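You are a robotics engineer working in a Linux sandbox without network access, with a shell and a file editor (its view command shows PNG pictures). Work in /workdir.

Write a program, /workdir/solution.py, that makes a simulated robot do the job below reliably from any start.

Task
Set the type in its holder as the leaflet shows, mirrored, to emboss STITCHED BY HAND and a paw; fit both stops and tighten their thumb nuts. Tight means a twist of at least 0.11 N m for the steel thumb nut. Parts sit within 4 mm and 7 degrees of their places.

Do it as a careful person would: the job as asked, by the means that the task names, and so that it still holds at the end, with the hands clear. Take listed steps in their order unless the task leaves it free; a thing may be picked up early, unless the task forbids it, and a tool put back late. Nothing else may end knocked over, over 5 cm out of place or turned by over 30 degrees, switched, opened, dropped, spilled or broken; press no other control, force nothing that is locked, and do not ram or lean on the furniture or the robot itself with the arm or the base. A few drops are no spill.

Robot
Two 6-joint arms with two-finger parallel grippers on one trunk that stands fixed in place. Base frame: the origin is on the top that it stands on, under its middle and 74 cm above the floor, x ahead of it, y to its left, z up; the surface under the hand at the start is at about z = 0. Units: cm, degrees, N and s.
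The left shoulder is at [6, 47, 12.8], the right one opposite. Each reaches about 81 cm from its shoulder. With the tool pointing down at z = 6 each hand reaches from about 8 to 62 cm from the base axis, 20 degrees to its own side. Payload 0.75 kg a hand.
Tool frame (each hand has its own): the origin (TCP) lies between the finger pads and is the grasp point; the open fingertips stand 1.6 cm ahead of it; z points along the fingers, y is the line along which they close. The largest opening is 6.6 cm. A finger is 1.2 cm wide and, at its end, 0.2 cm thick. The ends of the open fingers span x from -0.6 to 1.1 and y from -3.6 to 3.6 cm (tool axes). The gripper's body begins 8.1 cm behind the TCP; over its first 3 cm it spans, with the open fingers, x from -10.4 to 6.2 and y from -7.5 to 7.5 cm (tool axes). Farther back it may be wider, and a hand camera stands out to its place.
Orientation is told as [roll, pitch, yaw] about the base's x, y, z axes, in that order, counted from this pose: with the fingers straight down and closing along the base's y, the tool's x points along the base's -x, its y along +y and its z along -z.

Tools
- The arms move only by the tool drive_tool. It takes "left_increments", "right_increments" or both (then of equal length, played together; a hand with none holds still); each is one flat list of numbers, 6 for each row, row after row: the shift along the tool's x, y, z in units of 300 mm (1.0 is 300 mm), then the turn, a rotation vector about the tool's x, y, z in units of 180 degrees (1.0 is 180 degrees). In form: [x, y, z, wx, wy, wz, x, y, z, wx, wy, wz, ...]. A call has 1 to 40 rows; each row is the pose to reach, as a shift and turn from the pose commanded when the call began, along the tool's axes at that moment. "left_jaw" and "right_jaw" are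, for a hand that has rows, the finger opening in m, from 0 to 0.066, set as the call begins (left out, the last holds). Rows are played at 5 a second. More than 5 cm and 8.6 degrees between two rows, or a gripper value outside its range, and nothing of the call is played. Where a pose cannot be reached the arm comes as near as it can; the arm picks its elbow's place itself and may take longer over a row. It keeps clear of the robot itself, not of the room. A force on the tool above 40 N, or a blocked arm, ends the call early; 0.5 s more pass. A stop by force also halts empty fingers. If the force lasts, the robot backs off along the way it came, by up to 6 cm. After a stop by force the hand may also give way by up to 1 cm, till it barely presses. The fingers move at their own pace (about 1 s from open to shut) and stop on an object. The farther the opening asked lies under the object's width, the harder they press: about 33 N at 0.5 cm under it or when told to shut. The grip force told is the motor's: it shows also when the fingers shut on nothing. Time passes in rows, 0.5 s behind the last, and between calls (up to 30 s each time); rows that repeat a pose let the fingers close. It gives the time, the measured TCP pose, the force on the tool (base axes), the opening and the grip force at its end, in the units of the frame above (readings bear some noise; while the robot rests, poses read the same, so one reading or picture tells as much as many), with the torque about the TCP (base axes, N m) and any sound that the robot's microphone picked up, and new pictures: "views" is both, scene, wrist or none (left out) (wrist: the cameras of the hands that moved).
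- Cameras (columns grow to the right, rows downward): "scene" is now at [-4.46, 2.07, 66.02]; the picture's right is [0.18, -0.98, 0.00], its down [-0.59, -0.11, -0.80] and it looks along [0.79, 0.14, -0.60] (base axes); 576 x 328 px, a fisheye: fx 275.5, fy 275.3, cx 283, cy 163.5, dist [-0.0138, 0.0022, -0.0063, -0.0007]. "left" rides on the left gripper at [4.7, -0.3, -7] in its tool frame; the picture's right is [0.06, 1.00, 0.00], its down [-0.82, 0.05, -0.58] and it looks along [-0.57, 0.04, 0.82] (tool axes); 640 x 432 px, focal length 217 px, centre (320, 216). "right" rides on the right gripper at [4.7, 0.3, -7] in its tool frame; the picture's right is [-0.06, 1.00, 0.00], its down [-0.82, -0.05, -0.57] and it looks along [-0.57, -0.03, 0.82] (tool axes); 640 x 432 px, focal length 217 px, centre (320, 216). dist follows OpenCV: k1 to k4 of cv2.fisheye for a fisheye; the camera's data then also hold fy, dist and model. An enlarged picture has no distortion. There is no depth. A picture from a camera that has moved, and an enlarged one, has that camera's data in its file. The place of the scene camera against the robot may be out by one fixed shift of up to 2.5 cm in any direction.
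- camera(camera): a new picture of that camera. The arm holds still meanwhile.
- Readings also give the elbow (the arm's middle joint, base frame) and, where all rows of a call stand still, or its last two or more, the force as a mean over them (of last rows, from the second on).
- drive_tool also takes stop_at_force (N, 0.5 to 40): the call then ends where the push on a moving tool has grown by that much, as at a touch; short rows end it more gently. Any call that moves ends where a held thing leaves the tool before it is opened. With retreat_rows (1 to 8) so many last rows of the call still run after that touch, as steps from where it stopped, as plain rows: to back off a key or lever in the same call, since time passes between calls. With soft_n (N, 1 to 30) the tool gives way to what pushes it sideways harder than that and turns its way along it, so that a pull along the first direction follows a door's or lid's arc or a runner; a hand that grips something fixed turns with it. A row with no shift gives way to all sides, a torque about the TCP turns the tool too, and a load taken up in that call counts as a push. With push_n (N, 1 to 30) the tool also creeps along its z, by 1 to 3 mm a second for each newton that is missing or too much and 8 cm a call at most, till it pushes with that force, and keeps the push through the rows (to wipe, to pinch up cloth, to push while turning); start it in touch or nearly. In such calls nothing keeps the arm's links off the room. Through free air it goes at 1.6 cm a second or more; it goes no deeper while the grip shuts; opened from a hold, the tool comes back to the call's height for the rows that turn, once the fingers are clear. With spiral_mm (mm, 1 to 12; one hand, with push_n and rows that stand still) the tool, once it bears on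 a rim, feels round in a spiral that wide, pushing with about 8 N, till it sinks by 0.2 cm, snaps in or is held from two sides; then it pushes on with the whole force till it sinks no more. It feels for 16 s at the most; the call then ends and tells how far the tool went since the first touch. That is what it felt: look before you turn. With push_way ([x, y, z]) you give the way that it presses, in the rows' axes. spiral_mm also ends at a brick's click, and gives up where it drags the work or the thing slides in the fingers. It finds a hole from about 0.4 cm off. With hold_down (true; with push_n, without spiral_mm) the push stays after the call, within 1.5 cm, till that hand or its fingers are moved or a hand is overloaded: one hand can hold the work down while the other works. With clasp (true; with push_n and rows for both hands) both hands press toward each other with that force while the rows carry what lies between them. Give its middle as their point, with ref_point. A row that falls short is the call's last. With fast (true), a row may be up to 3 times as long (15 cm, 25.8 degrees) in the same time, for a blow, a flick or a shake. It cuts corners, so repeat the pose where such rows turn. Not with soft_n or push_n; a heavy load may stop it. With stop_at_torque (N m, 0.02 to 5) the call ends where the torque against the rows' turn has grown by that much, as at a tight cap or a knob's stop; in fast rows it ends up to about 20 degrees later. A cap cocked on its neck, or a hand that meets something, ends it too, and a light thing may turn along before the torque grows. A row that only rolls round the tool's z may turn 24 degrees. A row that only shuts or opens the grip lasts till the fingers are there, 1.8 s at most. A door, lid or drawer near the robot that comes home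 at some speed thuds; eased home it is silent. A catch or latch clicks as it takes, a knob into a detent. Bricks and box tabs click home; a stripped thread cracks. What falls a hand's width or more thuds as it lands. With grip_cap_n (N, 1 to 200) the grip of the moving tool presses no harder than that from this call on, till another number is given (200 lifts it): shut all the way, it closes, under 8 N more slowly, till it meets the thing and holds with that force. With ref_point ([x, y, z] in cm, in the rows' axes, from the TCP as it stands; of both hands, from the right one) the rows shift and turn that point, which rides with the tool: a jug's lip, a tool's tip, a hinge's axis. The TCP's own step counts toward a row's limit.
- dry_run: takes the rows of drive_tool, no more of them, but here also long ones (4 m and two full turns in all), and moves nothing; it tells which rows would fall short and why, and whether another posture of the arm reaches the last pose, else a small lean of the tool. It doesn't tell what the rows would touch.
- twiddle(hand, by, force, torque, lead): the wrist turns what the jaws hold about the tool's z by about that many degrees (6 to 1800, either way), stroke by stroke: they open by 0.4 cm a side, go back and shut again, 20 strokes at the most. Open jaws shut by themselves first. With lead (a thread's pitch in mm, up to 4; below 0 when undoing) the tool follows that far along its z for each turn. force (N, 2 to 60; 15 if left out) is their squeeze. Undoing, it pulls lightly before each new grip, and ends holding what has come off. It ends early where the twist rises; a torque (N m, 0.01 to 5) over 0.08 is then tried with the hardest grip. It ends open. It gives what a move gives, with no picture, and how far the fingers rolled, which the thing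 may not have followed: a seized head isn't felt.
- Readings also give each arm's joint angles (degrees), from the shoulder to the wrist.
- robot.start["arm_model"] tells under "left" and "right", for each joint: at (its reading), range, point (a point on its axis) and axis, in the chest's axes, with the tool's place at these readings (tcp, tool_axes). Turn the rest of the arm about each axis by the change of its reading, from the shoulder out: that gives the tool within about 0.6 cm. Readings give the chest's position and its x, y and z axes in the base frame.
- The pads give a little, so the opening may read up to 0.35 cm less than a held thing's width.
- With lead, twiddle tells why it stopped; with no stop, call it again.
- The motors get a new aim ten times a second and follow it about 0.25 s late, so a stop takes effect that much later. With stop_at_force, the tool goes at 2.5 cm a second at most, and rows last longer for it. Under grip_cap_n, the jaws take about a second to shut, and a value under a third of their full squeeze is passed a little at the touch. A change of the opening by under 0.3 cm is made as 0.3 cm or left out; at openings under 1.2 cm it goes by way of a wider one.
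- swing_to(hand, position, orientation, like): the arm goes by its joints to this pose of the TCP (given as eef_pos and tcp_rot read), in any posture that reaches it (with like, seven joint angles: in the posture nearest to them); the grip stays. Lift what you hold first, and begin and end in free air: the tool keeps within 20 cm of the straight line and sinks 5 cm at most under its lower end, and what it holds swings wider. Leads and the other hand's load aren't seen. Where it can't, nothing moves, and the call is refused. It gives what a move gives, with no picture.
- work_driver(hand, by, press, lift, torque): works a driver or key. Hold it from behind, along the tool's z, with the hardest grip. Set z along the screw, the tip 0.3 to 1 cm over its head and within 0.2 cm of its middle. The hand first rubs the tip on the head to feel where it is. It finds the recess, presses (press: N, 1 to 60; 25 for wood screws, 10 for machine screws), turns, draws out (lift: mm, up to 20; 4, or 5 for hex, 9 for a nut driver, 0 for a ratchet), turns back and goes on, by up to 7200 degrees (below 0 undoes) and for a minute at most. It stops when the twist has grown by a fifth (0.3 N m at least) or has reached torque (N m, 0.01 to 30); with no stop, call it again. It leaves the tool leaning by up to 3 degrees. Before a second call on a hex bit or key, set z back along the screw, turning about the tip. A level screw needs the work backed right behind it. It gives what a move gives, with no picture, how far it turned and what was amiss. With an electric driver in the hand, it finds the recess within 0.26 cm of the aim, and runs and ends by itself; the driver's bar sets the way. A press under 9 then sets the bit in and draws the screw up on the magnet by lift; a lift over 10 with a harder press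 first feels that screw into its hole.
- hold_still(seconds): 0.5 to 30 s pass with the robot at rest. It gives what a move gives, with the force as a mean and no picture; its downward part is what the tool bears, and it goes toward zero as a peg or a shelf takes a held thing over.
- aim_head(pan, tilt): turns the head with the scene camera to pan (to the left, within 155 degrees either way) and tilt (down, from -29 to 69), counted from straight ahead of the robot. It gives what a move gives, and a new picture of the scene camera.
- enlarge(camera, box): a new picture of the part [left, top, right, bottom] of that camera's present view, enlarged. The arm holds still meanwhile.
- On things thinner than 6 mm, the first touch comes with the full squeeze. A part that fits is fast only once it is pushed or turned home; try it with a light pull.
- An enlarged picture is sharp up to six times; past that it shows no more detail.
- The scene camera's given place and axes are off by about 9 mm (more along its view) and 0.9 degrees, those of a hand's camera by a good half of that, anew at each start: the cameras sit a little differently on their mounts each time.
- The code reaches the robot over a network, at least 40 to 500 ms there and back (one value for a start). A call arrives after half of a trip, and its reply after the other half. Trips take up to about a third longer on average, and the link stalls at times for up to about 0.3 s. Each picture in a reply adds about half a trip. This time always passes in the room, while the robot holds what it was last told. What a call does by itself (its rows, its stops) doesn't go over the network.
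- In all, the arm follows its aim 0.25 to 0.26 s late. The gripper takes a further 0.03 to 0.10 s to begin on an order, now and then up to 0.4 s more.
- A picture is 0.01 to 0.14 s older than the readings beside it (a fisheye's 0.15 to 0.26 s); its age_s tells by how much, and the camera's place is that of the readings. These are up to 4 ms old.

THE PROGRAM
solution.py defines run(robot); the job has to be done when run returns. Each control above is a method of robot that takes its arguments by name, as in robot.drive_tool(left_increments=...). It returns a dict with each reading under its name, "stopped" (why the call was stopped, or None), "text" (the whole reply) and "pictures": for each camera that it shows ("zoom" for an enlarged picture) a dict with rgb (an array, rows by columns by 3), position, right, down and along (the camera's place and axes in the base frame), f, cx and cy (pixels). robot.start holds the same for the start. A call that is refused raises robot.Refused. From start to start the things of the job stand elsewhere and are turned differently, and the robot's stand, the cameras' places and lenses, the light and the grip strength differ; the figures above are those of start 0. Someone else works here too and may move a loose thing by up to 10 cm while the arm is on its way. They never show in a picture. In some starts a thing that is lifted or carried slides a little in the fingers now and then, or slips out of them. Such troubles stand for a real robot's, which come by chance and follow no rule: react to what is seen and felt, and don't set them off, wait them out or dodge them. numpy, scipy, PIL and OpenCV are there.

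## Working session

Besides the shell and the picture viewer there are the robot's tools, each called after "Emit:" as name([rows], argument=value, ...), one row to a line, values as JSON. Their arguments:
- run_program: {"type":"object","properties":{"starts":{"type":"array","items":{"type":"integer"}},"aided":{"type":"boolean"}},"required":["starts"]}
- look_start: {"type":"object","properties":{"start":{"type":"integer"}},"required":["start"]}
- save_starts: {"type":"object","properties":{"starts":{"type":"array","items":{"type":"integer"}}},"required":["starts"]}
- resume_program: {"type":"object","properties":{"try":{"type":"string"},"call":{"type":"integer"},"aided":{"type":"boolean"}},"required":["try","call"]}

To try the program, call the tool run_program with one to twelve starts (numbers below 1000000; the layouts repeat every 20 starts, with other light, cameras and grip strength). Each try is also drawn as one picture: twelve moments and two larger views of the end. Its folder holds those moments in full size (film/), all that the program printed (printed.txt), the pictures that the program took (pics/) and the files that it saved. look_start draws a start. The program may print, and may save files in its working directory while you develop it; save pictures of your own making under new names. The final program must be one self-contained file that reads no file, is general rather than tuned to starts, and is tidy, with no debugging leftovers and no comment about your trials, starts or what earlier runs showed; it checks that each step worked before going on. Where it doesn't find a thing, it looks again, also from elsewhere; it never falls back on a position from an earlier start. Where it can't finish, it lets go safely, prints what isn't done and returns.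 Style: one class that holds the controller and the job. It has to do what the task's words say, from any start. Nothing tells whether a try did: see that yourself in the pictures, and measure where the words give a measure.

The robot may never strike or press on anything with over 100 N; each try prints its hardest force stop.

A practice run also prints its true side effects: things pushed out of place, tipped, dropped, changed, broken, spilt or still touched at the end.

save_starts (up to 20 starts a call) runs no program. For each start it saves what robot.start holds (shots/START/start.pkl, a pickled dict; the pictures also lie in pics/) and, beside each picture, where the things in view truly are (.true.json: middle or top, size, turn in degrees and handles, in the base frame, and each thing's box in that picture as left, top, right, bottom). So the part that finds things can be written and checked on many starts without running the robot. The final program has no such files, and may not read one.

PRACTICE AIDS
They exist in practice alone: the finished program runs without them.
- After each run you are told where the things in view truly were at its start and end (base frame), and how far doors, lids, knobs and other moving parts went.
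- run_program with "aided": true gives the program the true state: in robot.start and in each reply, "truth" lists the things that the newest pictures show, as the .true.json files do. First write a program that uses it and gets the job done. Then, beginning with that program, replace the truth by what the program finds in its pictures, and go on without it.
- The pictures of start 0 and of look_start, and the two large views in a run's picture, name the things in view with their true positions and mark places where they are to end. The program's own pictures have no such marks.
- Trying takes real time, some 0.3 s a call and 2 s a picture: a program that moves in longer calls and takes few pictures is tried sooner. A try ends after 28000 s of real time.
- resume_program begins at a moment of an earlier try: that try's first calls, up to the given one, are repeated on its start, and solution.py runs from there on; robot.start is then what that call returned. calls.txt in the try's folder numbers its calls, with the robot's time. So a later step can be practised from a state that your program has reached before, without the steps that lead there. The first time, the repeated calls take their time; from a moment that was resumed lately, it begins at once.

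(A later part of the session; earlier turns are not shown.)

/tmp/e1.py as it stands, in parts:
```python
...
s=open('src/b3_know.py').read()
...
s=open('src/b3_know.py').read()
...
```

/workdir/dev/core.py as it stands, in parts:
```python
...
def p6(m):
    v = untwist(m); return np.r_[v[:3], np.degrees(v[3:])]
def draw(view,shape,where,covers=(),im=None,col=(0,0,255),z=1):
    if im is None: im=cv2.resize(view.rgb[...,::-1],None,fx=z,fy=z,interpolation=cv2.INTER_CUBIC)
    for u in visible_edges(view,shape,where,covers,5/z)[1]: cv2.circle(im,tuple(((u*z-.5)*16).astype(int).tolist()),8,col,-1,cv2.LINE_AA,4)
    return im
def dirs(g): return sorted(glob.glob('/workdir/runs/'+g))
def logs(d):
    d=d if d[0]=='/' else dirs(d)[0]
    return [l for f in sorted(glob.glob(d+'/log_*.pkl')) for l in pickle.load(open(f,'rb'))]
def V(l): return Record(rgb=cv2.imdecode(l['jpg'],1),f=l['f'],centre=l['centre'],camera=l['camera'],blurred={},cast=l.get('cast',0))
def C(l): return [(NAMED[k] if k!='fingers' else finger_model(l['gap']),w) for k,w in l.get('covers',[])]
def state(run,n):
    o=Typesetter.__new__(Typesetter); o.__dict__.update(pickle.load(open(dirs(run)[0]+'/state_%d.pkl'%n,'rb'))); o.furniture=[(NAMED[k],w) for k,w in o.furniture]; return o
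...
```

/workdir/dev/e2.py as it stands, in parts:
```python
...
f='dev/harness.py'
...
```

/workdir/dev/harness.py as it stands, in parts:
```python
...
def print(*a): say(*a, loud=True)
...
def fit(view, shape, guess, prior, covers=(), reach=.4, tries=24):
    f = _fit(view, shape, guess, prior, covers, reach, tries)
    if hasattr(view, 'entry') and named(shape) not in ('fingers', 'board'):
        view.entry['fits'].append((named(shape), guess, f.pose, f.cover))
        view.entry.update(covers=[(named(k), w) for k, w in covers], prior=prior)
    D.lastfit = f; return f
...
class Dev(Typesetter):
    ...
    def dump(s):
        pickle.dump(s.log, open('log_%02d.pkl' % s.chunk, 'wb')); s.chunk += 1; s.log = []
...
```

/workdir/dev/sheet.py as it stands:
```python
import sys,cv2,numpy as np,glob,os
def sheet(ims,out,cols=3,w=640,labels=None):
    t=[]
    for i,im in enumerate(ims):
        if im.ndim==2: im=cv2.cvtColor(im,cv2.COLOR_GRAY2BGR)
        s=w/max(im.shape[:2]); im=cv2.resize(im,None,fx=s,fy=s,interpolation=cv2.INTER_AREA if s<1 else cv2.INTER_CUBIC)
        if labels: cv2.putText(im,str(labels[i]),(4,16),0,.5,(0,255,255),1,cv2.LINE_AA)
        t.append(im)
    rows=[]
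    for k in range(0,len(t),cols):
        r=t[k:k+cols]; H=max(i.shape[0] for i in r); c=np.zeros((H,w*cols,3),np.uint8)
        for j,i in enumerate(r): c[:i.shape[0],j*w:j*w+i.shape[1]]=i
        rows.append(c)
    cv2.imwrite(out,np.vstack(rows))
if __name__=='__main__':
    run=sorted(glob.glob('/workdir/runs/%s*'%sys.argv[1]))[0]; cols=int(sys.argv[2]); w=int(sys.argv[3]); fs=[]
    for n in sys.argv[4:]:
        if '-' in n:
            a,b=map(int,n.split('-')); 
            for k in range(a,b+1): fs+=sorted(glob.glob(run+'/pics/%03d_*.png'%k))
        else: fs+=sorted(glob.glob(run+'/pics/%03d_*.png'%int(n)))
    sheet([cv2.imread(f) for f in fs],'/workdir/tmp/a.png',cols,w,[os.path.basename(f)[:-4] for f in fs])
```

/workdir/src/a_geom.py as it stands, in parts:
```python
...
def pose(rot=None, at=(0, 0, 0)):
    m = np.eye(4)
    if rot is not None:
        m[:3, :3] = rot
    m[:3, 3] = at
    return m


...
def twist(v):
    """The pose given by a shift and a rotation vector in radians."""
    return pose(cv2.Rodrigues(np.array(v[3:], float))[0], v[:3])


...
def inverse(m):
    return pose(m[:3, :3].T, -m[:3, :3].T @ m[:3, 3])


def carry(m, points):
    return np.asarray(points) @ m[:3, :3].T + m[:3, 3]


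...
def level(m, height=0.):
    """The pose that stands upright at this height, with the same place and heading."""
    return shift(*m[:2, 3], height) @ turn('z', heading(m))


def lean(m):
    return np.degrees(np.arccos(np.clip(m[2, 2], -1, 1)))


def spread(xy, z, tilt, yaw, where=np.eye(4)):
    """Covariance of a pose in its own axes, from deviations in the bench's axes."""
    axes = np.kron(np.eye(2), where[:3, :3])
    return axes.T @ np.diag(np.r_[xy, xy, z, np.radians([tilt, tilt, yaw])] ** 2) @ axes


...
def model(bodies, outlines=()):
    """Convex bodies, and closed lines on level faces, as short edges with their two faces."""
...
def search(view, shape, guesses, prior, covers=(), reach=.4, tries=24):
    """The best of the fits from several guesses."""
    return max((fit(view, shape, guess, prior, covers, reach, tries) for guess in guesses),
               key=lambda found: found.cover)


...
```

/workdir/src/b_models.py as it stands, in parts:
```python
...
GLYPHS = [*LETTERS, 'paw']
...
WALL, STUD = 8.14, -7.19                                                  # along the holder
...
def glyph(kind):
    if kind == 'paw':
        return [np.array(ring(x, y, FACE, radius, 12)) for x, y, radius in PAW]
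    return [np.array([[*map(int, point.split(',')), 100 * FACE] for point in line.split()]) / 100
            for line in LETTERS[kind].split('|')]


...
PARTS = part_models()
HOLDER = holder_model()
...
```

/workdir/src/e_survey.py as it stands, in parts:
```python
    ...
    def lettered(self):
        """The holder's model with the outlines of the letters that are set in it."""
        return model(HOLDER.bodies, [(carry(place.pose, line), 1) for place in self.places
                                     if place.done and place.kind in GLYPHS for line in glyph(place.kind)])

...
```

```bash
cd /workdir && cat src/e_survey.py src/d_calibrate.py && cat dev/harness.py
```

```text
    # ------------------------------------------------------------ what stands where

    def pieces(self, but=None):
        """The model and the pose of each part, loose or in its place."""
        return ([(PARTS[part.kind], part.pose) for part in self.parts if part is not but]
                + [(PARTS[place.kind], self.holder @ place.found) for place in self.places
                   if place.found is not None and place is not but])

    def nuts(self):
        return [(shape, where) for shape, where in self.pieces() if shape is PARTS['nut']]

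    def lettered(self):
        """The holder's model with the outlines of the letters that are set in it."""
        return model(HOLDER.bodies, [(carry(place.pose, line), 1) for place in self.places
                                     if place.done and place.kind in GLYPHS for line in glyph(place.kind)])

    def fixtures(self):
        return [(TRUNK, np.eye(4)), (HOLDER, self.holder)] + self.furniture

    def in_hand(self, arm):
        """What hides things from a hand's camera: the fingers and their load."""
        hand = self.tool(arm)
        held = [(PARTS[arm.load.kind], hand @ inverse(arm.load.grip))] if arm.load else []
        return [(finger_model(arm.gap), hand)] + held

    def covers(self, arm, point):
        """What may hide some of a part that lies at a point."""
        others = [(shape, where) for shape, where in self.pieces()
                  if distance(carry(where, shape.middle), point) > .8]
        return self.in_hand(arm) + around(others + self.fixtures()[1:], point, 4)

    def ground(self, point):
        """The height of the top under a point: that of a board or the holder's bed, or of the mat."""
        return BOARD_TOP * any(depth(shape, where, [(*point[:2], .4)]) < .1
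                               for shape, where in self.fixtures() if shape is BOARD or shape is HOLDER)

    def map_furniture(self, views):
        """Find the leaflet's stand and the two boards in the survey's pictures."""
        evidence = chart(views, 0, lambda red, blue: 1. * (blue > -.1) - (red < -.09))
        evidence[:, :int((45 - BENCH[0] + BENCH_HALF[0]) * CHART_SCALE)] = -1
        self.furniture = [(LEAFLET, best_rectangle(evidence, (3, 42), np.arange(-10, 10, .5)) @ shift(-1.5))]
        evidence = chart(views, BOARD_TOP,
                         lambda red, blue: 1. * (red > 0) * (blue < -.12) - (red < -.08) * (blue < 0))
        for side in (1, -1):
            half = evidence * (side * (np.arange(len(evidence)) - len(evidence) / 2) > 0)[:, None]
            board = best_rectangle(half, (27, 25), range(-20, 21))
            for view in views:
                if side * view.camera[1, 3] > 0 and view.camera[0, 3] > board[0, 3]:
                    board = level(fit(view, BOARD, board, spread(.3, .01, .01, .5), reach=.5).pose)
            self.furniture.append((BOARD, board))

    def examine(self, arm, point):
        """Recognise what lies at a point, if the camera has the whole of it in sight."""
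        view, covers = self.close_up(arm, point, 7), self.covers(arm, point)
        part = recognise(view, point, list({self.ground(near) for near in ring(*point, .7, 6)}), covers)
        if part is None or part.score < .6:
            return None
        corners = carry(part.pose, PARTS[part.kind].corners)
        pixels = outline(view, corners)
        into = inverse(covers[0][1])
        if (pixels < 0).any() or (pixels > view.rgb.shape[1::-1]).any() or hidden(
                carry(into, corners), carry(into, view.camera[:3, 3]), covers[0][0].hulls).mean() > .1:
            return None
        return part

    def scan(self, arm, view, near=(30, 0), reach=80):
        """Note the parts in a picture that are not known yet; return the points where something else lies."""
        mask, scale, leads = metal(view), view.f / view.camera[2, 3], []
        doubtful = [part.pose for part in self.parts if part.score < .8]
        strike_out(mask, view, [(shape, where) for shape, where in self.fixtures()[1:] + self.pieces()
                                if shape is not BOARD and not any(where is other for other in doubtful)]
                   + self.in_hand(arm), .4 * scale)
        mask = cv2.morphologyEx(mask, cv2.MORPH_OPEN, np.ones((int(.2 * scale) + 1,) * 2))
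        x, y, _ = on_plane(view, np.indices(mask.shape)[::-1].reshape(2, -1).T, 1.4).T
        inside = ((2 < x) & (x < 60) & (abs(y) < 56) & (distance((x, y), near) < reach)).reshape(mask.shape)
        for _ in range(30):
            density = cv2.GaussianBlur(mask.astype(np.float32), (0, 0), .5 * scale)
            _, most, _, pixel = cv2.minMaxLoc(density * inside)
            if most < .25:
                break
            cv2.circle(mask, pixel, int(scale), 0, -1)
            point = on_plane(view, pixel, 1.4)[0]
            part = self.examine(arm, point) if depth(TRUNK, np.eye(4), [point]) > 3 else False
            if part:
                blank(mask, view, carry(part.pose, PARTS[part.kind].corners), .4 * scale)
                rivals = [other for other in self.parts if distance(centre(other), centre(part)) < 1.2]
                self.note(max(rivals + [part], key=lambda one: one.score))
            elif part is None and all(distance(point, other) > 2 for other in leads):
                leads.append(point)
        return leads

    def note(self, part):
        """Keep a part in mind instead of whatever was thought to lie there; a nut keeps its way up."""
        for other in [other for other in self.parts if distance(centre(other), centre(part)) < 1.2]:
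            if part.kind == other.kind == 'nut' and part.pose[:3, 2] @ other.pose[:3, 2] < -.5:
                part.pose = part.pose @ spun('nut', 'x', 180)
            self.forget(other)
        self.parts.append(part)

    def forget(self, part):
        self.parts = [other for other in self.parts if other is not part]

    # ------------------------------------------------------------ calibration

    def calibrate_mount(self, arm):
        """Find where the camera truly sits on the hand from the outlines of the fingers."""
        lever = np.eye(6)
        lever[:3, :3] = lever[3:, 3:] = arm.mount[:3, :3]
        lever[:3, 3:] = np.cross(arm.mount[:3, 3], arm.mount[:3, :3].T).T
        looseness = lever @ np.diag([.5, .5, .7, .01, .01, .01]) ** 2 @ lever.T
        looks = []
        for jaw, zoom, reach in ((6.6, 1, .8), (6.6, 2, .3), (4.2, 3, .2), (2.2, 3, .2), (3.2, 2, .1)):
            if jaw != arm.jaw:
                self.set_jaw(arm, jaw)
                self.take(self.robot.hold_still(seconds=.5))
            view = self.picture(arm, arm.lens.centre, zoom)
            if zoom == 1:
                arm.cast = colour_cast(view.rgb[:len(view.rgb) // 2])
            view.camera, view.rgb = np.eye(4), np.minimum(view.rgb, 110)
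            looks.append((view, finger_model(arm.gap), reach))
        for offset in [np.zeros(3), *np.random.default_rng(0).normal(0, (.4, .4, .7), (40, 3))]:
            hand, prior, covers = shift(*offset) @ inverse(arm.mount), looseness, []
            for view, fingers, reach in looks:
                found = fit(view, fingers, hand, prior, reach=reach, tries=60)
                hand, prior, covers = found.pose, 1.5 * found.cov, covers + [found.cover]
            if np.mean(covers) > .75:
                arm.mount = inverse(hand)
                return
        raise RuntimeError('the %s camera does not make out its fingers' % arm.name)

    def spot_holder(self, arm):
        """Find the holder anywhere in front of the robot, and which way round it lies."""
        x, y = self.random.normal((29, 4 * arm.side), 1)
        self.travel(arm, shift(x, y, 21) @ turn('y', -8) @ DOWN, 6.6)
        evidence = chart([self.picture(arm)], 1.2, lambda red, blue: np.sign(blue + .1))
        evidence[:, int((47 - BENCH[0] + BENCH_HALF[0]) * CHART_SCALE):] = 0
        guess = best_rectangle(evidence, (19, 9.4), range(0, 180, 5))
        guesses = [guess @ turn('z', yaw) @ shift(x) for yaw in (0, 180) for x in (-1.2, 0, 1.2)]
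        if self.holder is not None:
            guesses.append(self.holder)
        found = search(self.close_up(arm, guess[:3, 3], 29), self.lettered(), guesses,
                       spread(1., 1., 3, 4), self.in_hand(arm), 1.5, 150)
        if found.cover < .35:
            raise RuntimeError('the holder is not to be seen')
        self.holder = level(found.pose)

    def sight(self, sighting, doubt):
        """Measure the holder in a kept picture, starting from the present calibration."""
        arm, view = sighting.arm, sighting.view
        hand = self.forward(arm, sighting.read + arm.zero)[0]
        view.camera = hand @ arm.mount
        found = search(view, HOLDER, [self.holder @ shift(doubt * x) for x in (-1.2, 0, 1.2)],
                       doubt ** 2 * spread(1., 1., 3, 4), [(finger_model(6.6), hand)], 1.5 * doubt, 100)
        sighting.seen = inverse(view.camera) @ found.pose
        error = 4 * found.cov + spread(.06, .06, .12, .12)
        sighting.weight = np.linalg.cholesky(np.linalg.inv(error)).T * (found.cover > .4)

    def adjust_zeros(self):
        """Find the joints' zero errors that best explain all sightings of the holder."""
        def misses(x):
            zeros, holder = {'left': x[:6], 'right': x[6:12]}, shift(*x[12:14]) @ turn('z', x[14])
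            out = [x[:12] / np.tile([1.2, .6, .6, 2.5, 1.5, 2.5], 2)]
            for s in self.sightings:
                camera = self.forward(s.arm, s.read + zeros[s.arm.name])[0] @ s.arm.mount
                out.append(s.weight @ untwist(inverse(camera @ s.seen) @ holder))
            return np.concatenate(out)

        x = np.r_[self.arms[0].zero, self.arms[1].zero, self.holder[:2, 3], heading(self.holder)]
        result = least_squares(misses, x, loss='soft_l1', f_scale=2, max_nfev=15)
        self.arms[0].zero, self.arms[1].zero = result.x[:6], result.x[6:12]
        self.holder = shift(*result.x[12:14]) @ turn('z', result.x[14])

    def calibrate_joints(self, arm):
        """Look at the holder from all round to learn by how much the joints' readings are off."""
        views = ((26, 0, 0), (18, -60, 0), (18, 60, 0), (17, 0, 14), (30, 40, 18), (17, -40, 9))
        sightings = []
        for (height, yaw, back), doubt in zip(views, (1, 1, .7, .4, .4, .4)):
            self.move(arm, self.overlook(arm, self.holder[:3, 3] + [0, 0, 1], height, yaw, back))
            sightings.append(Record(arm=arm, read=arm.read, view=self.close_up(arm, self.holder[:3, 3], 21)))
            self.sight(sightings[-1], doubt)
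            self.sightings.append(sightings[-1])
            self.adjust_zeros()
        for doubt in (.4, .25):
            for sighting in sightings:
                self.sight(sighting, doubt)
            self.adjust_zeros()

import pickle, time, traceback, sys, glob
np.set_printoptions(precision=2, suppress=True, linewidth=200)
class Proxy:
    def __init__(s, robot): s.r = robot; s.start = robot.start; s.n = 0; s.clock = 0; s.Refused = robot.Refused; s.last = robot.start; s.seen = None
    def __getattr__(s, name):
        def call(**kw):
            s.n += 1
            r = getattr(s.r, name)(**kw); s.clock = r.get('clock', s.clock)
            if 'left_force' in r: s.last = r
            if r.get('stopped'): say('STOP', name, r['stopped'][:90])
            if 'sound' in r['text'] or 'heard' in r['text']: say('SOUND', [l for l in r['text'].split('\n') if 'sound' in l or 'heard' in l])
            s.seen = r.get('truth')
            return r
        return call
D = None
def say(*a, loud=False):
    line = '%4d %5.0f ' % (D.robot.n, D.robot.clock) + ' '.join(str(x) for x in a)
    open('trace.txt', 'a').write(line + '\n')
    if loud: sys.stdout.write(line[:100] + '\n')
def print(*a): say(*a, loud=True)
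def p6(m):
    v = untwist(m); return np.r_[v[:3], np.degrees(v[3:])]
NAMED = {**PARTS, 'holder': HOLDER, 'leaflet': LEAFLET, 'board': BOARD}
def named(shape): return next((k for k, v in NAMED.items() if v is shape), 'holder' if len(shape.hulls) == 7 else 'fingers')
_fit, _recognise = fit, recognise
def fit(view, shape, guess, prior, covers=(), reach=.4, tries=24):
    f = _fit(view, shape, guess, prior, covers, reach, tries)
    if hasattr(view, 'entry') and named(shape) not in ('fingers', 'board'):
        view.entry['fits'].append((named(shape), guess, f.pose, f.cover))
        view.entry.update(covers=[(named(k), w) for k, w in covers], prior=prior)
    D.lastfit = f; return f
def recognise(view, point, grounds, covers):
    r = _recognise(view, point, grounds, covers)
    view.entry.update(point=point, grounds=grounds, covers=[(named(k), w) for k, w in covers], best=r and dict(r.__dict__), fits=[]); return r
class Dev(Typesetter):
    def __init__(s, robot):
        global D; D = s
        s.log = []; s.chunk = 0; s.robot = Proxy(robot)
        if OPT.get('resume'):
            run, call = OPT['resume']
            s.__dict__.update(pickle.load(open(glob.glob('/workdir/runs/' + run)[0] + '/state_%d.pkl' % call, 'rb'))); s.robot.n = call
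            s.furniture = [(NAMED[k], w) for k, w in s.furniture]
        else: super().__init__(s.robot)
    def prepare(s):
        if OPT.get('resume'): return
        super().prepare(); say('parts', ' '.join('%s:%.2f%s' % (p.kind, p.score, '' if lean(p.pose) < 5 else '@%d' % lean(p.pose)) for p in s.parts), 'leads', len(s.leads))
        only = OPT.get('only')
        if isinstance(only, dict): only = next((v for k, v in only.items() if distance(k, s.holder[:, 3]) < .7), None)
        if only:
            for i, p in enumerate(s.places): p.done = i not in only
    def advance(s, place):
        d = {k: v for k, v in s.__dict__.items() if k not in ('log', 'chunk', 'robot', 'sightings', 'lastfit')}
        d['furniture'] = [(named(k), w) for k, w in s.furniture]; d['sightings'] = []
        pickle.dump(d, open('state_%d.pkl' % s.robot.n, 'wb')); say('== advance', place.kind)
        if len(s.log) > 100: s.dump()
        super().advance(place)
    def picture(s, arm, middle=None, zoom=1.):
        v = super().picture(arm, middle, zoom); fr = sys._getframe(1); tags = []
        while len(tags) < 3:
            if fr.f_code.co_name not in ('close_up', 'picture', '<listcomp>', *tags): tags.append(fr.f_code.co_name)
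            fr = fr.f_back
        v.entry = dict(tag=tags[0], by=tags[1], n=s.robot.n, jpg=cv2.imencode('.jpg', v.rgb, [1, 93])[1], f=v.f, centre=v.centre, camera=v.camera, arm=arm.name, cast=arm.cast, read=arm.read, gap=arm.gap, tool=s.tool(arm), fits=[], truth=s.robot.seen, holder=s.holder, load=arm.load and dict(arm.load.__dict__))
        s.log.append(v.entry); return v
    def move(s, arm, *goals, **kw):
        m = dict(n=s.robot.n, arm=arm.name, first=arm.read + arm.zero, aim0=arm.aim + arm.zero, way0=arm.way, bias=arm.bias.copy(), slack=arm.slack, kw=kw, goal=s.posture(arm, goals[-1]), count=len(goals), load=arm.load is not None)
        super().move(arm, *goals, **kw); m.update(last=arm.read + arm.zero, aim=arm.aim + arm.zero, way=arm.way, miss=(s.tool(arm) - goals[-1])[:3, 3], by=sys._getframe(1).f_code.co_name)
        with open('moves.pkl', 'ab') as f: pickle.dump(m, f)
        miss = (s.tool(arm) - goals[-1])[:3, 3]
        if kw.get('touching') and abs(miss).max() > .35: say('  touch: miss', miss, 'F', s.robot.last[arm.name + '_force'])
    def settle(s, arm, goal, within):
        n, first = s.robot.n, (s.tool(arm) - goal)[:3, 3]; miss = super().settle(arm, goal, within)
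        if s.robot.n > n: say('  settle', s.robot.n - n, first, miss)
        return miss
    def examine(s, arm, point):
        p = super().examine(arm, point); s.log[-1].update(result=p and dict(p.__dict__))
        say('  examine', point, p and '%s %.2f lean %d rests %d %s' % (p.kind, p.score, lean(p.pose), p.rests, centre(p))); return p
    def inspect(s, point, known=None):
        p = super().inspect(point, known); say(' inspect', known.kind if known else point, '->', p and '%s %.2f lean %d %s' % (p.kind, p.score, lean(p.pose), centre(p))); return p
    def plan(s, part, place):
        t = time.process_time(); p = super().plan(part, place)
        say(' plan', p.arm.name, 'tilt %.0f' % (180 - lean(p.pose @ p.grip)), 'room %.2f open %.1f' % (p.room, p.opening), 'goal', None if p.goal is None else '%s lean %d' % (p.goal[:3, 3], lean(p.goal)), 'cpu %.1f' % (time.process_time() - t)); return p
    def see_load(s, arm):
        g = arm.load.grip; super().see_load(arm); d = p6(g @ inverse(arm.load.grip))
        if abs(d[:3]).max() > .15 or abs(d[3:]).max() > 2.5 or s.lastfit.cover < .6: say('  load', d, 'c%.2f gap %.2f' % (s.lastfit.cover, arm.gap))
    def see_holder(s, arm):
        h = s.holder; super().see_holder(arm); d = p6(inverse(h) @ s.holder)
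        if abs(d[:3]).max() > .3 or abs(d[3:]).max() > 1.2 or s.lastfit.cover < .5: say('  holder', d, 'c%.2f' % s.lastfit.cover, 'z %.2f lean %.1f' % (s.holder[2, 3], lean(s.holder)))
    def see_fitted(s, arm, place):
        o = super().see_fitted(arm, place); say(' fitted', place.kind, None if o is None else p6(o), 'c%.2f' % s.lastfit.cover); return o
    def roll(s, arm, degrees):
        t = super().roll(arm, degrees); s.rolls = getattr(s, 'rolls', []) + [(degrees, t, arm.gap)]; return t
    def stroke(s, arm, friction, floor):
        s.rolls = []; a = s.tool(arm)
        try: r = super().stroke(arm, friction, floor); return r
        finally: say('  stroke %.3f' % locals().get('r', -1), 'fr %.3f grip %.0f' % (friction, s.robot.last[arm.name + '_finger_force']), 'gap %.2f' % arm.gap, a[:3, 3], 'over %.2f' % (a[2, 3] - floor), (s.tool(arm) - a)[:3, 3], ' '.join('%s%d' % ('.' * (d < 5), round(100 * t)) for d, t, g in s.rolls))
    def persist(s, step, times=3):
        def logged():
            try: step()
            except (ValueError, IndexError, cv2.error): say(traceback.format_exc()); raise
        return super().persist(logged, times)
    def take_off(s, arm, place, inverted):
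        say('take_off', inverted); super().take_off(arm, place, inverted)
    def draw_holder(s):
        h = s.holder; super().draw_holder(); say('drawn', (s.holder - h)[:2, 3], round(heading(s.holder) - heading(h), 1))
    def gauge(s, arm, place):
        o = super().gauge(arm, place); say('  gauge', place.kind, o); return o
    def spot_holder(s, arm):
        h = s.holder; super().spot_holder(arm); say('  spot', s.holder[:2, 3], round(heading(s.holder)), '' if h is None else p6(inverse(h) @ s.holder))
    def review(s):
        w = super().review(); say('review wrong', [p.kind for p in w]); return w
    def search_holder(s):
        super().search_holder(); say('search_holder', [(centre(p), round(lean(p.pose))) for p in s.parts])
    def look_round(s, point):
        super().look_round(point); say(' look_round', point, 'leads', len(s.leads))
    def dump(s):
        pickle.dump(s.log, open('log_%02d.pkl' % s.chunk, 'wb')); s.chunk += 1; s.log = []
    def lettered(s):
        return HOLDER if OPT.get('only') else super().lettered()
    def run(s):
        if OPT.get('probe'): exec(open('/workdir/dev/probe.py').read(), {**globals(), 's': s})
        else: super().run()
def run(robot):
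    t0 = time.time(); d = Dev(robot)
    try: d.run()
    except Exception: say(traceback.format_exc()); sys.stdout.write(traceback.format_exc()[-600:])
    finally: d.dump(); say('real', round(time.time() - t0), 'cpu', round(time.process_time()), 'done', sum(p.done for p in d.places), 'twist %.2f %.2f' % (d.places[-2].twist, d.places[-1].twist), loud=True)
```

```bash
cd /workdir && cat > dev/t128.py <<'E'
from core import *
L=logs('025_start128'); s=state('025_start128',1331)
sh=s.lettered()
ims=[]
for l in L:
    if l['n'] in (1356,1380):
        v=V(l); name,g,p,c=max(l['fits'],key=lambda f:f[3])
        print(l['n'],[(round(f[3],2),p6(inverse(f[1])@f[2])) for f in l['fits']], p[2,3], lean(p))
        im=draw(v,sh,p,C(l),z=3)[250:850,0:1250]; ims.append(im)
cv2.imwrite('tmp/a.png',np.vstack(ims))
E
python dev/t128.py
```

```text
1356 [(np.float64(0.49), array([ 0.08,  0.06, -0.22,  0.8 , -0.71, -0.37]))] -0.218188188948519 1.0675776837055226
1380 [(np.float64(0.51), array([-0.02,  0.03, -0.16,  0.61, -0.53, -0.03]))] -0.1639725061612335 0.8088419391322833
```

View /workdir/tmp/a.png

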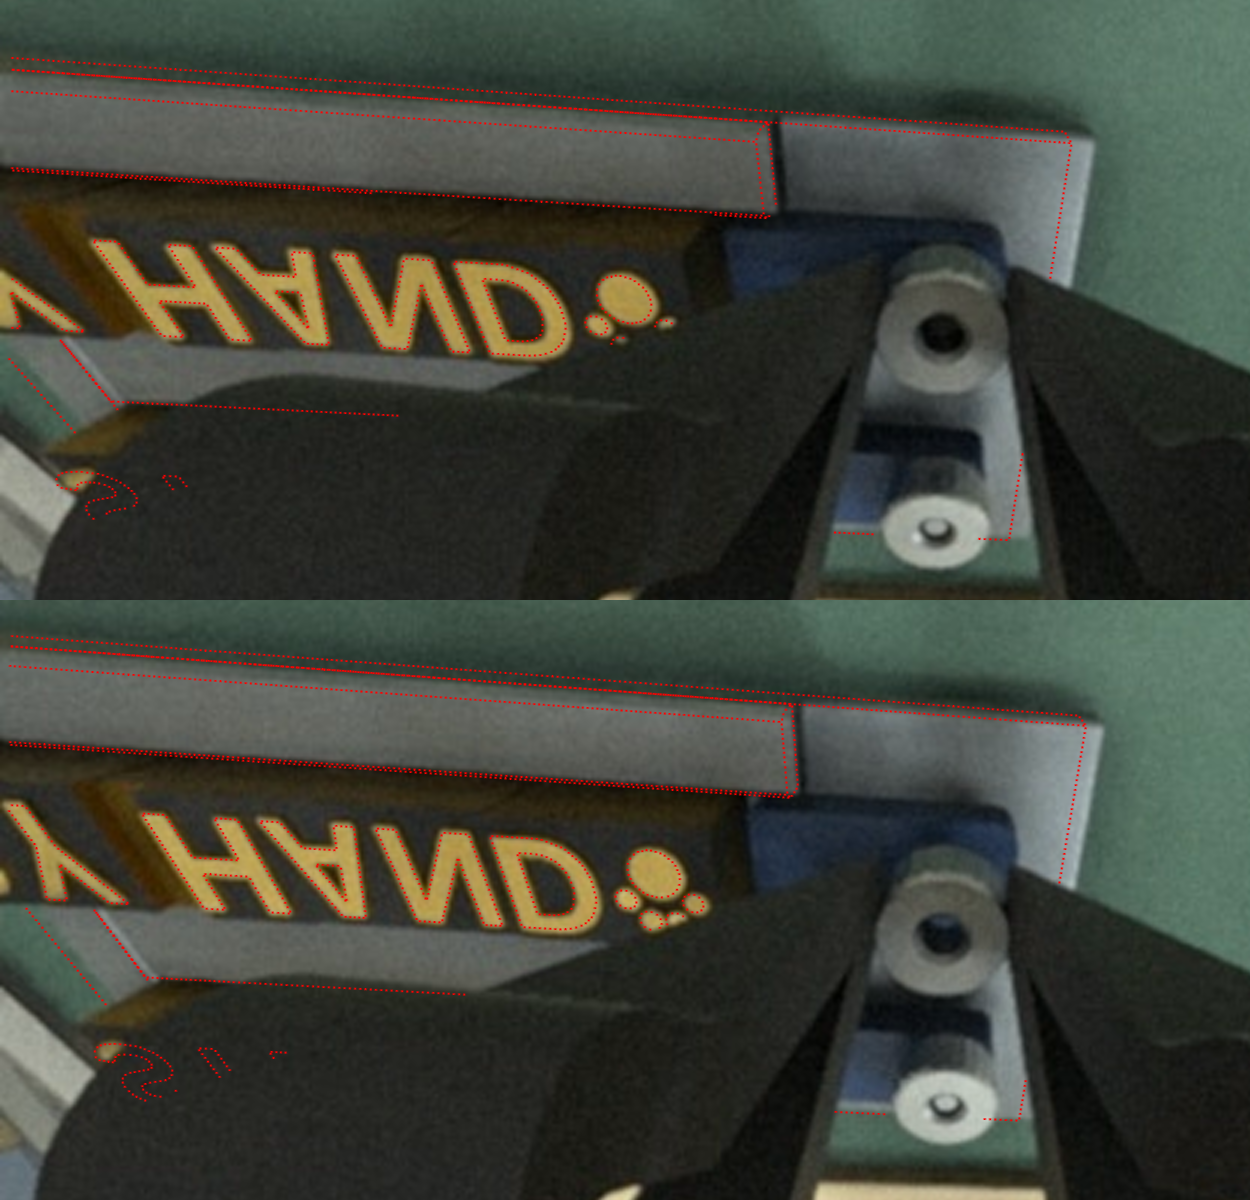

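```bash
cd /workdir && cat > /tmp/lat.py <<'E'
import glob,re,numpy as np
for kind,lim in (('stop',.4),('nut',.81)):
    rows=[]
    for f in sorted(glob.glob('/workdir/runs/02[2-5]_*/trace.txt')):
        for l in open(f):
            m=re.search(r'^\s*(\d+).*gauge %s \[(.*)\]'%kind,l)
            if m:
                v=[float(x) for x in m.group(2).split()]
                if v[2]<lim: rows.append((f.split('/')[-2],int(m.group(1)),v))
    lat=np.array([np.hypot(*r[2][:2]) for r in rows if r[0]!='025_start128' or kind=='stop'])
    print(kind,len(lat),np.percentile(lat,[50,75,90,95,100]).round(2))
    for r in rows:
        if np.hypot(*r[2][:2])>.13 and (r[0]!='025_start128' or r[1]>3700): print('  ',r)
E
python /tmp/lat.py; grep -c . runs/025_start128/calls.txt; grep -E "gauge nut|Setback|advance|touch|stroke|fitted nut" runs/025_start128/trace.txt | awk '$1>3729' | cut -c1-110 | head -60
```

```text
stop 71 [0.08 0.12 0.15 0.17 0.2 ]
   ('022_start84', 1085, [-0.15, -0.09, 0.22])
   ('022_start84', 1115, [-0.14, -0.03, 0.2])
   ('022_start85', 897, [-0.16, -0.04, 0.18])
   ('022_start89', 1135, [-0.14, -0.05, 0.17])
   ('022_start95', 1085, [-0.15, -0.08, 0.24])
   ('024_start100', 915, [-0.16, -0.05, 0.25])
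   ('024_start110', 926, [-0.14, 0.04, 0.22])
   ('025_start124', 940, [-0.11, 0.09, 0.29])
   ('025_start127', 900, [-0.16, 0.04, 0.22])
   ('025_start130', 952, [-0.15, -0.0, 0.25])
   ('025_start132', 1055, [-0.13, 0.02, 0.25])
   ('025_start139', 867, [-0.19, -0.06, 0.23])
nut 71 [0.04 0.06 0.06 0.08 0.2 ]
   ('024_start100', 1150, [0.04, 0.2, 0.38])
   ('025_start128', 3708, [-0.29, -0.1, 0.55])
   ('025_start128', 3820, [-0.16, -0.07, 0.42])
4326
3783  3539  fitted nut None c0.00
3786  3544  fitted nut [-0.01 -0.02  0.08 -0.35 -0.44 -0.08] c0.76
3786  3544 == advance nut
3799  3564   gauge nut [ 0.07 -0.18  3.59]
3802  3565   gauge nut [-0.13  0.05  2.79]
3805  3567   gauge nut [-0.04 -0.1   1.47]
3808  3569   gauge nut [0.09 0.07 1.5 ]
3811  3570   gauge nut [-0.12 -0.04  1.45]
3814  3572   gauge nut [ 0.1  -0.14  1.56]
3817  3574   gauge nut [-0.03 -0.03  1.48]
3820  3576   gauge nut [-0.16 -0.07  0.42]
3823  3582 == advance nut
3843  3602  fitted nut [-0.02 -0.06  0.01  0.71  0.01  0.16] c0.79
3862  3622   stroke 0.030 fr 0.031 grip 33 gap 1.88 [27.7   4.87  3.81] over 0.26 [-0.14 -0.03 -0.03] 2 9 7 0 
3868  3629  fitted nut [-0.04 -0.06 -0.01  0.56  0.18  0.2 ] c0.77
3887  3648   stroke 0.034 fr 0.031 grip 34 gap 1.88 [27.6   4.98  3.65] over 0.12 [-0.12  0.02 -0.04] 5 6 2 7 
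3893  3654  fitted nut [-0.05 -0.09 -0.02  0.72 -0.33  0.16] c0.75
3914  3675   stroke 0.025 fr 0.031 grip 33 gap 1.88 [27.57  4.99  3.93] over 0.41 [-0.04 -0.01  0.01] 3 2 8 3 
3920  3682  fitted nut [-0.03 -0.09 -0.01  0.87  0.09 -0.02] c0.76
3942  3704   stroke 0.034 fr 0.031 grip 33 gap 1.88 [27.64  5.01  3.96] over 0.43 [-0.08 -0.04 -0.01] -2 0 0 -
3948  3711  fitted nut [-0.02 -0.05 -0.01  0.43  0.2  -0.07] c0.76
3967  3730   stroke 0.032 fr 0.031 grip 33 gap 1.85 [27.59  5.1   3.8 ] over 0.28 [-0.13  0.01 -0.03] 9 3 0 0 
3973  3737  fitted nut [-0.03 -0.08 -0.01  0.51 -0.02 -0.05] c0.75
3983  3755 Setback: the nut does not catch on its stud
4035  3791  fitted nut None c0.00
4038  3796  fitted nut [-0.   -0.01  0.08 -0.83 -0.67 -0.06] c0.77
4038  3796 == advance nut
4055  3825 == advance nut
4073  3863 == advance nut
4087  3887   gauge nut [ 0.21 -0.19  3.41]
4090  3889   gauge nut [-0.05 -0.08  2.66]
4093  3891   gauge nut [-0.1   0.04  1.5 ]
4096  3893   gauge nut [-0.09 -0.02  1.39]
4099  3895   gauge nut [0.15 0.11 1.7 ]
4102  3896   gauge nut [-0.24 -0.03  1.04]
4105  3898   gauge nut [-0.02  0.06  1.39]
4109  3901   gauge nut [-0.04  0.    0.58]
4112  3908 == advance nut
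4134  3932  fitted nut [-0.05 -0.02  0.53  0.36  0.12 -0.09] c0.78
4153  3951   stroke 0.027 fr 0.024 grip 33 gap 1.88 [27.58  5.07  4.22] over 0.69 [ 0.   -0.02 -0.09] 5 3 4 3 
4159  3958  fitted nut [-0.05 -0.04  0.41  0.3  -0.14 -0.02] c0.74
4178  3977   stroke 0.051 fr 0.024 grip 32 gap 1.88 [27.56  5.17  4.05] over 0.55 [-0.07  0.05 -0.11] 8 8 6 9 
4184  3984  fitted nut [-0.05 -0.04  0.33  0.33 -0.14 -0.01] c0.76
4203  4004   stroke 0.021 fr 0.024 grip 33 gap 1.88 [27.55  5.2   4.04] over 0.55 [-0.02  0.01 -0.1 ] 0 5 4 5 
4209  4010  fitted nut [-0.04 -0.02  0.24  0.46  0.16  0.02] c0.76
4228  4030   stroke 0.030 fr 0.024 grip 33 gap 1.88 [27.55  5.27  4.07] over 0.56 [-0.12  0.13 -0.1 ] 7 2 5 7 
4234  4036  fitted nut [-0.05 -0.03  0.14  0.38  0.07 -0.09] c0.76
4256  4058   stroke 0.057 fr 0.024 grip 32 gap 1.88 [27.51  5.4   3.99] over 0.46 [-0.06  0.01 -0.11] 7 1 5 2 
4262  4065  fitted nut [-0.05 -0.03  0.07  0.31 -0.03  0.07] c0.74
4275  4079   stroke 0.265 fr 0.024 grip 33 gap 1.88 [27.47  5.49  3.82] over 0.34 [ 0.03 -0.11 -0.07] 7 2 6 2 
4323  4114  fitted nut [-0.01 -0.    0.15  0.11  0.5  -0.02] c0.74
4325  4114  fitted nut [-0.02  0.02  0.11 -0.23  0.43 -0.  ] c0.75
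```

```bash
cd /workdir && cat src/b4_hold.py | head -70; cat > dev/tlat.py <<'E'
from core import *
import os
out=[]
for d in dirs('02[45]_*'):
    L=logs(d); sts=sorted(int(f.split('_')[-1][:-4]) for f in glob.glob(d+'/state_*.pkl'))
    for l in L:
        if l['tag']=='see_holder' and l['by']=='gauge' and l['load']['kind'] in('nut','stop') and l['fits']:
            n=max(k for k in sts if k<l['n']); s=state(os.path.basename(d),n)
            place=next(p for p in s.places if not p.done)
            p=max(l['fits'],key=lambda f:f[3])[2]
            load=l['tool']@inverse(l['load']['grip'])
            off=(inverse(p@place.pose)@load)[:3,3]
            if off[2]<(.81 if place.kind=='nut' else .4):
                out.append(dict(l=l,run=os.path.basename(d),places=s.places,place=place,off=off,load=load,p=p))
pickle.dump(out,open('/tmp/lat.pkl','wb')); print(len(out))
E
python dev/tlat.py
```

```text
# ---------------------------------------------------------------- ways to hold a part

def layout():
    """The places in the holder, in the order in which the leaflet fills them."""
    places = []
    for y, row in ROWS:
        ends = WALL - np.cumsum([WIDTHS[kind] for kind in row])
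        places += [(kind, shift(end + WIDTHS[kind] / 2, y, BED)) for kind, end in zip(row, ends)]
    for kind, z in (('stop', BED), ('nut', BED + STOP_TOP)):
        places += [(kind, shift(STUD, y, z)) for y, _ in ROWS]
    return [Record(kind=kind, pose=where, found=None, done=False, twist=0.) for kind, where in places]


def twins(kind):
    """The turns that leave an upright part as it was."""
    step = 30 if kind == 'nut' else 180 if kind in ('I', 'N', 'space') else 360
    return [turn('z', yaw) for yaw in range(0, 360, step)]


def setting_grips(kind):
    """Poses of the hand on a part that leave the fingers room at the part's place."""
    if kind == 'nut':
        return [twin @ shift(z=.35 + TIP) @ DOWN for twin in twins(kind)]
    if kind == 'stop':
        return [shift(1.2, 0, .35 + TIP) @ turn('z', yaw) @ shift(.25) @ DOWN for yaw in (0, 180)]
    edges = ((180, 1.1), (0, .8))[:1 if kind == 'space' else 2]
    return [shift(WIDTHS[kind] / 2 - edge, 0, 1.15 + TIP) @ turn('z', yaw) @ DOWN for yaw, edge in edges]


def other_grips(part):
    """Poses of the hand on a part that close across its sides: upright, leaning, and at last off centre."""
    shape, down, grips = PARTS[part.kind], -part.pose[2, :3], []
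    axes = [turn('z', yaw)[:3, 0] for yaw in range(0, 360, 30 if part.kind == 'nut' else 90)]
    axes.sort(key=lambda axis: np.ptp(shape.corners @ axis) > 3)
    axes = [axis for axis in [*axes, np.array([0, 0, 1]), np.array([0, 0, -1])] if abs(axis @ down) < .6]
    sinkings = [sunk for sunk in (.25, 0, -.25, -.5) if np.ptp(shape.corners @ down) / 2 + sunk > .15]
    stances = [(tilt, 0) for tilt in (0, 15, -15, 30, -30, 43, -43, 47, -47)]
    stances += [(0, .45), (0, -.45)] * (part.kind != 'nut')
    for (tilt, aside), sunk, axis in product(stances, sinkings, axes):
        across = np.cross(axis, down) / np.linalg.norm(np.cross(axis, down))
        grips.append(pose(np.c_[across, axis, np.cross(across, axis)], shape.middle)
                     @ turn('y', tilt) @ shift(aside - .25, 0, sunk - TIP))
    return grips


def girth(kind, grip):
    """The width of a part between the fingers."""
    return np.ptp(PARTS[kind].corners @ grip[:3, 1])


def disorder(kind, where):
    """How many quarter turns a part is from standing upright."""
    quarters = round(lean(where) / 90)
    return quarters % 2 if kind == 'stop' else quarters


def resting_poses(kind):
    """The ways in which a part can rest on a top at its origin, the upright ones first."""
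    poses = []
    for axis, angle in (('x', 0), ('x', 90), ('x', -90), ('y', 90), ('y', -90), ('x', 180)):
        corners = carry(turn(axis, angle), PARTS[kind].corners)
        poses.append(shift(*-corners.mean(0)[:2], -corners[:, 2].min()) @ turn(axis, angle))
    return sorted(poses, key=lambda where: disorder(kind, where))
138
```

```bash
cd /workdir && cat > dev/tlat2.py <<'E'
from core import *
out=pickle.load(open('/tmp/lat.pkl','rb'))
res={}
for o in out:
    l=o['l']; v=V(l); place=o['place']; g=level(l['holder']); cov=C(l)
    let=[(carry(p.pose,line),1) for p in o['places'] if p.done and p.kind in GLYPHS for line in glyph(p.kind)]
    stops=[carry(p.pose,PARTS['stop'].bodies[0]) for p in o['places'] if p.done and p.kind=='stop']
    nuts=[carry(p.pose,PARTS['nut'].bodies[0]) for p in o['places'] if p.done and p.kind=='nut']
    cov2=[c for c in cov if not (c[0] is PARTS['stop'] and abs((inverse(g)@c[1])[0,3]-STUD)<.5 and (inverse(g)@c[1])[2,3]<1 and c is not cov[1])]
    pr=spread(.25,.25,.8,1)
    for name,sh,cv,g0,reach in (('let',model(HOLDER.bodies,let),cov,g,.5),('plain',HOLDER,cov,g,.5),('stops',model(HOLDER.bodies+stops),cov2,g,.5),('let>plain',HOLDER,cov,o['p'],.4),('let>stops',model(HOLDER.bodies+stops),cov2,o['p'],.4),('both',model(HOLDER.bodies+stops,let),cov2,g,.5)):
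        f=fit(v,sh,g0,pr,cv,reach,60)
        off=(inverse(f.pose@place.pose)@o['load'])[:3,3]
        grp=place.kind+('128' if o['run']=='025_start128' and place.kind=='nut' else '')
        res.setdefault((grp,name),[]).append(np.r_[off,f.cover])
for k in sorted(res):
    a=np.array(res[k]); lat=np.hypot(a[:,0],a[:,1])
    print(k,len(a),'mean',a.mean(0),'sd',a.std(0),'lat',np.percentile(lat,[50,90,100]))
E
python dev/tlat2.py
```

```text
('nut', 'both') 47 mean [-0.02 -0.    0.6   0.72] sd [0.03 0.02 0.07 0.07] lat [0.04 0.06 0.08]
('nut', 'let') 47 mean [-0.02 -0.    0.61  0.74] sd [0.03 0.03 0.08 0.08] lat [0.04 0.07 0.09]
('nut', 'let>plain') 47 mean [0.   0.01 0.67 0.73] sd [0.02 0.04 0.1  0.1 ] lat [0.02 0.06 0.25]
('nut', 'let>stops') 47 mean [-0.01  0.    0.65  0.69] sd [0.02 0.03 0.08 0.08] lat [0.03 0.06 0.08]
('nut', 'plain') 47 mean [0.   0.   0.67 0.73] sd [0.02 0.04 0.08 0.1 ] lat [0.02 0.06 0.21]
('nut', 'stops') 47 mean [-0.01 -0.    0.65  0.69] sd [0.02 0.03 0.07 0.08] lat [0.03 0.05 0.09]
('nut128', 'both') 44 mean [-0.2  -0.11  0.51  0.52] sd [0.05 0.06 0.11 0.04] lat [0.25 0.29 0.32]
('nut128', 'let') 44 mean [-0.22 -0.14  0.56  0.51] sd [0.05 0.06 0.1  0.05] lat [0.27 0.31 0.35]
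('nut128', 'let>plain') 44 mean [-0.07 -0.17  0.76  0.54] sd [0.04 0.06 0.09 0.06] lat [0.19 0.26 0.33]
('nut128', 'let>stops') 44 mean [-0.1  -0.14  0.66  0.53] sd [0.11 0.05 0.08 0.04] lat [0.16 0.33 0.37]
('nut128', 'plain') 44 mean [-0.08 -0.17  0.69  0.52] sd [0.07 0.06 0.09 0.06] lat [0.19 0.26 0.36]
('nut128', 'stops') 44 mean [-0.08 -0.13  0.6   0.51] sd [0.1  0.05 0.09 0.05] lat [0.15 0.3  0.33]
('stop', 'both') 47 mean [-0.05  0.    0.18  0.67] sd [0.06 0.05 0.07 0.04] lat [0.08 0.14 0.17]
('stop', 'let') 47 mean [-0.05  0.01  0.19  0.68] sd [0.06 0.05 0.07 0.04] lat [0.08 0.14 0.19]
('stop', 'let>plain') 47 mean [-0.04  0.01  0.26  0.65] sd [0.07 0.05 0.06 0.05] lat [0.09 0.15 0.17]
('stop', 'let>stops') 47 mean [-0.04  0.    0.24  0.64] sd [0.07 0.06 0.06 0.05] lat [0.09 0.15 0.17]
('stop', 'plain') 47 mean [-0.04  0.01  0.29  0.65] sd [0.07 0.05 0.06 0.05] lat [0.08 0.15 0.18]
('stop', 'stops') 47 mean [-0.04  0.    0.26  0.64] sd [0.07 0.05 0.06 0.05] lat [0.08 0.14 0.17]
```

```bash
cd /workdir && cat > dev/tlat3.py <<'E'
from core import *
out=[o for o in pickle.load(open('/tmp/lat.pkl','rb')) if o['run']=='025_start128' and o['place'].kind=='nut']
ims=[]
for o in out[1:40:9]:
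    l=o['l']; v=V(l); place=o['place']; g=level(l['holder']); cov=C(l)
    let=[(carry(p.pose,line),1) for p in o['places'] if p.done and p.kind in GLYPHS for line in glyph(p.kind)]
    for sh in (model(HOLDER.bodies,let),HOLDER):
        rng=np.random.default_rng(1); fs=[]
        for k in range(25):
            g0=g@twist(rng.normal(0,1,6)*[.2,.2,.3,.02,.02,.01])
            fs.append(fit(v,sh,g0,spread(.4,.4,2,1.5),cov,.5,60))
        fs.sort(key=lambda f:-f.cover)
        print(l['n'])
        for f in fs[:3]: print('  %.2f'%f.cover,p6(inverse(g)@f.pose),(inverse(f.pose@place.pose)@o['load'])[:3,3])
        if len(ims)<2: ims.append(draw(v,sh,fs[0].pose,cov,z=3)[250:850,0:1250])
cv2.imwrite('tmp/a.png',np.vstack(ims))
E
python dev/tlat3.py
```

```text
1356
  0.53 [-0.26 -0.15  0.02 -0.31  0.47  0.11] [0.05 0.01 0.24]
  0.53 [-0.08  0.15 -0.34  2.23 -1.01 -0.29] [-0.06 -0.23  0.9 ]
  0.52 [ 0.1   0.08 -0.24  0.95 -0.8  -0.31] [-0.25 -0.22  0.72]
1356
  0.59 [-0.33  0.17  0.21  7.93  2.08  0.8 ] [0.03 0.06 0.19]
  0.58 [-0.38  0.21  0.05  7.57  0.54  0.46] [ 0.15 -0.01  0.53]
  0.58 [-0.36  0.18  0.24  8.82 -0.39  0.3 ] [0.16 0.03 0.5 ]
1709
  0.55 [-0.3   0.09  0.2   3.5   0.73  0.65] [0.05 0.06 0.15]
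  0.55 [-0.3   0.09  0.21  3.59  0.72  0.64] [0.05 0.06 0.15]
  0.55 [-0.3   0.09  0.2   3.52  0.72  0.62] [0.05 0.06 0.15]
1709
  0.62 [-0.34  0.2   0.26  7.48  2.13  0.91] [0.03 0.11 0.08]
  0.59 [-0.32  0.2   0.14  6.49  1.46  0.81] [0.04 0.08 0.24]
  0.59 [-0.32  0.2   0.13  6.46  1.42  0.81] [0.04 0.08 0.25]
2031
  0.50 [ 0.04  0.08 -0.16  1.21 -0.79 -0.14] [-0.25 -0.2   0.57]
  0.50 [ 0.03  0.07 -0.16  1.24 -0.74 -0.06] [-0.24 -0.18  0.55]
  0.50 [-0.43  0.17 -0.46  1.04  0.63  0.26] [ 0.15 -0.24  0.68]
2031
  0.54 [-0.18  0.18 -0.17  4.2  -0.24  0.2 ] [-0.05 -0.13  0.63]
  0.54 [-0.19  0.18 -0.17  4.25 -0.26  0.2 ] [-0.05 -0.13  0.63]
  0.54 [-0.19  0.17 -0.15  4.11 -0.17  0.22] [-0.05 -0.13  0.6 ]
2476
  0.51 [-0.03  0.08 -0.01  2.24 -0.11  0.15] [-0.14 -0.13  0.42]
  0.51 [-0.03  0.07 -0.02  2.11 -0.13  0.11] [-0.14 -0.13  0.42]
  0.51 [-0.25 -0.16  0.08 -0.43  0.49  0.27] [0.06 0.03 0.14]
2476
  0.56 [-0.3   0.17  0.19  7.23  1.59  0.88] [0.05 0.03 0.2 ]
  0.56 [-0.3   0.17  0.19  7.21  1.55  0.87] [0.05 0.03 0.22]
  0.56 [-0.18  0.22  0.1   7.67  0.96  0.67] [-0.05 -0.    0.4 ]
3509
  0.54 [-0.02  0.16 -0.42  2.73 -1.38 -0.26] [-0.12 -0.2   0.9 ]
  0.53 [-0.2   0.16 -0.63  1.13  1.66  0.4 ] [-0.11 -0.19  0.66]
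  0.51 [-0.32  0.02  0.25  4.33  0.92  0.43] [ 0.06  0.03 -0.01]
3509
  0.56 [-0.38  0.14  0.01  6.15  3.16  1.03] [0.02 0.06 0.04]
  0.56 [-0.17  0.15  0.2   8.55 -0.49  0.3 ] [-0.04  0.05  0.4 ]
  0.56 [-0.21  0.18  0.    7.1   1.01  0.57] [-0.07  0.01  0.35]
```

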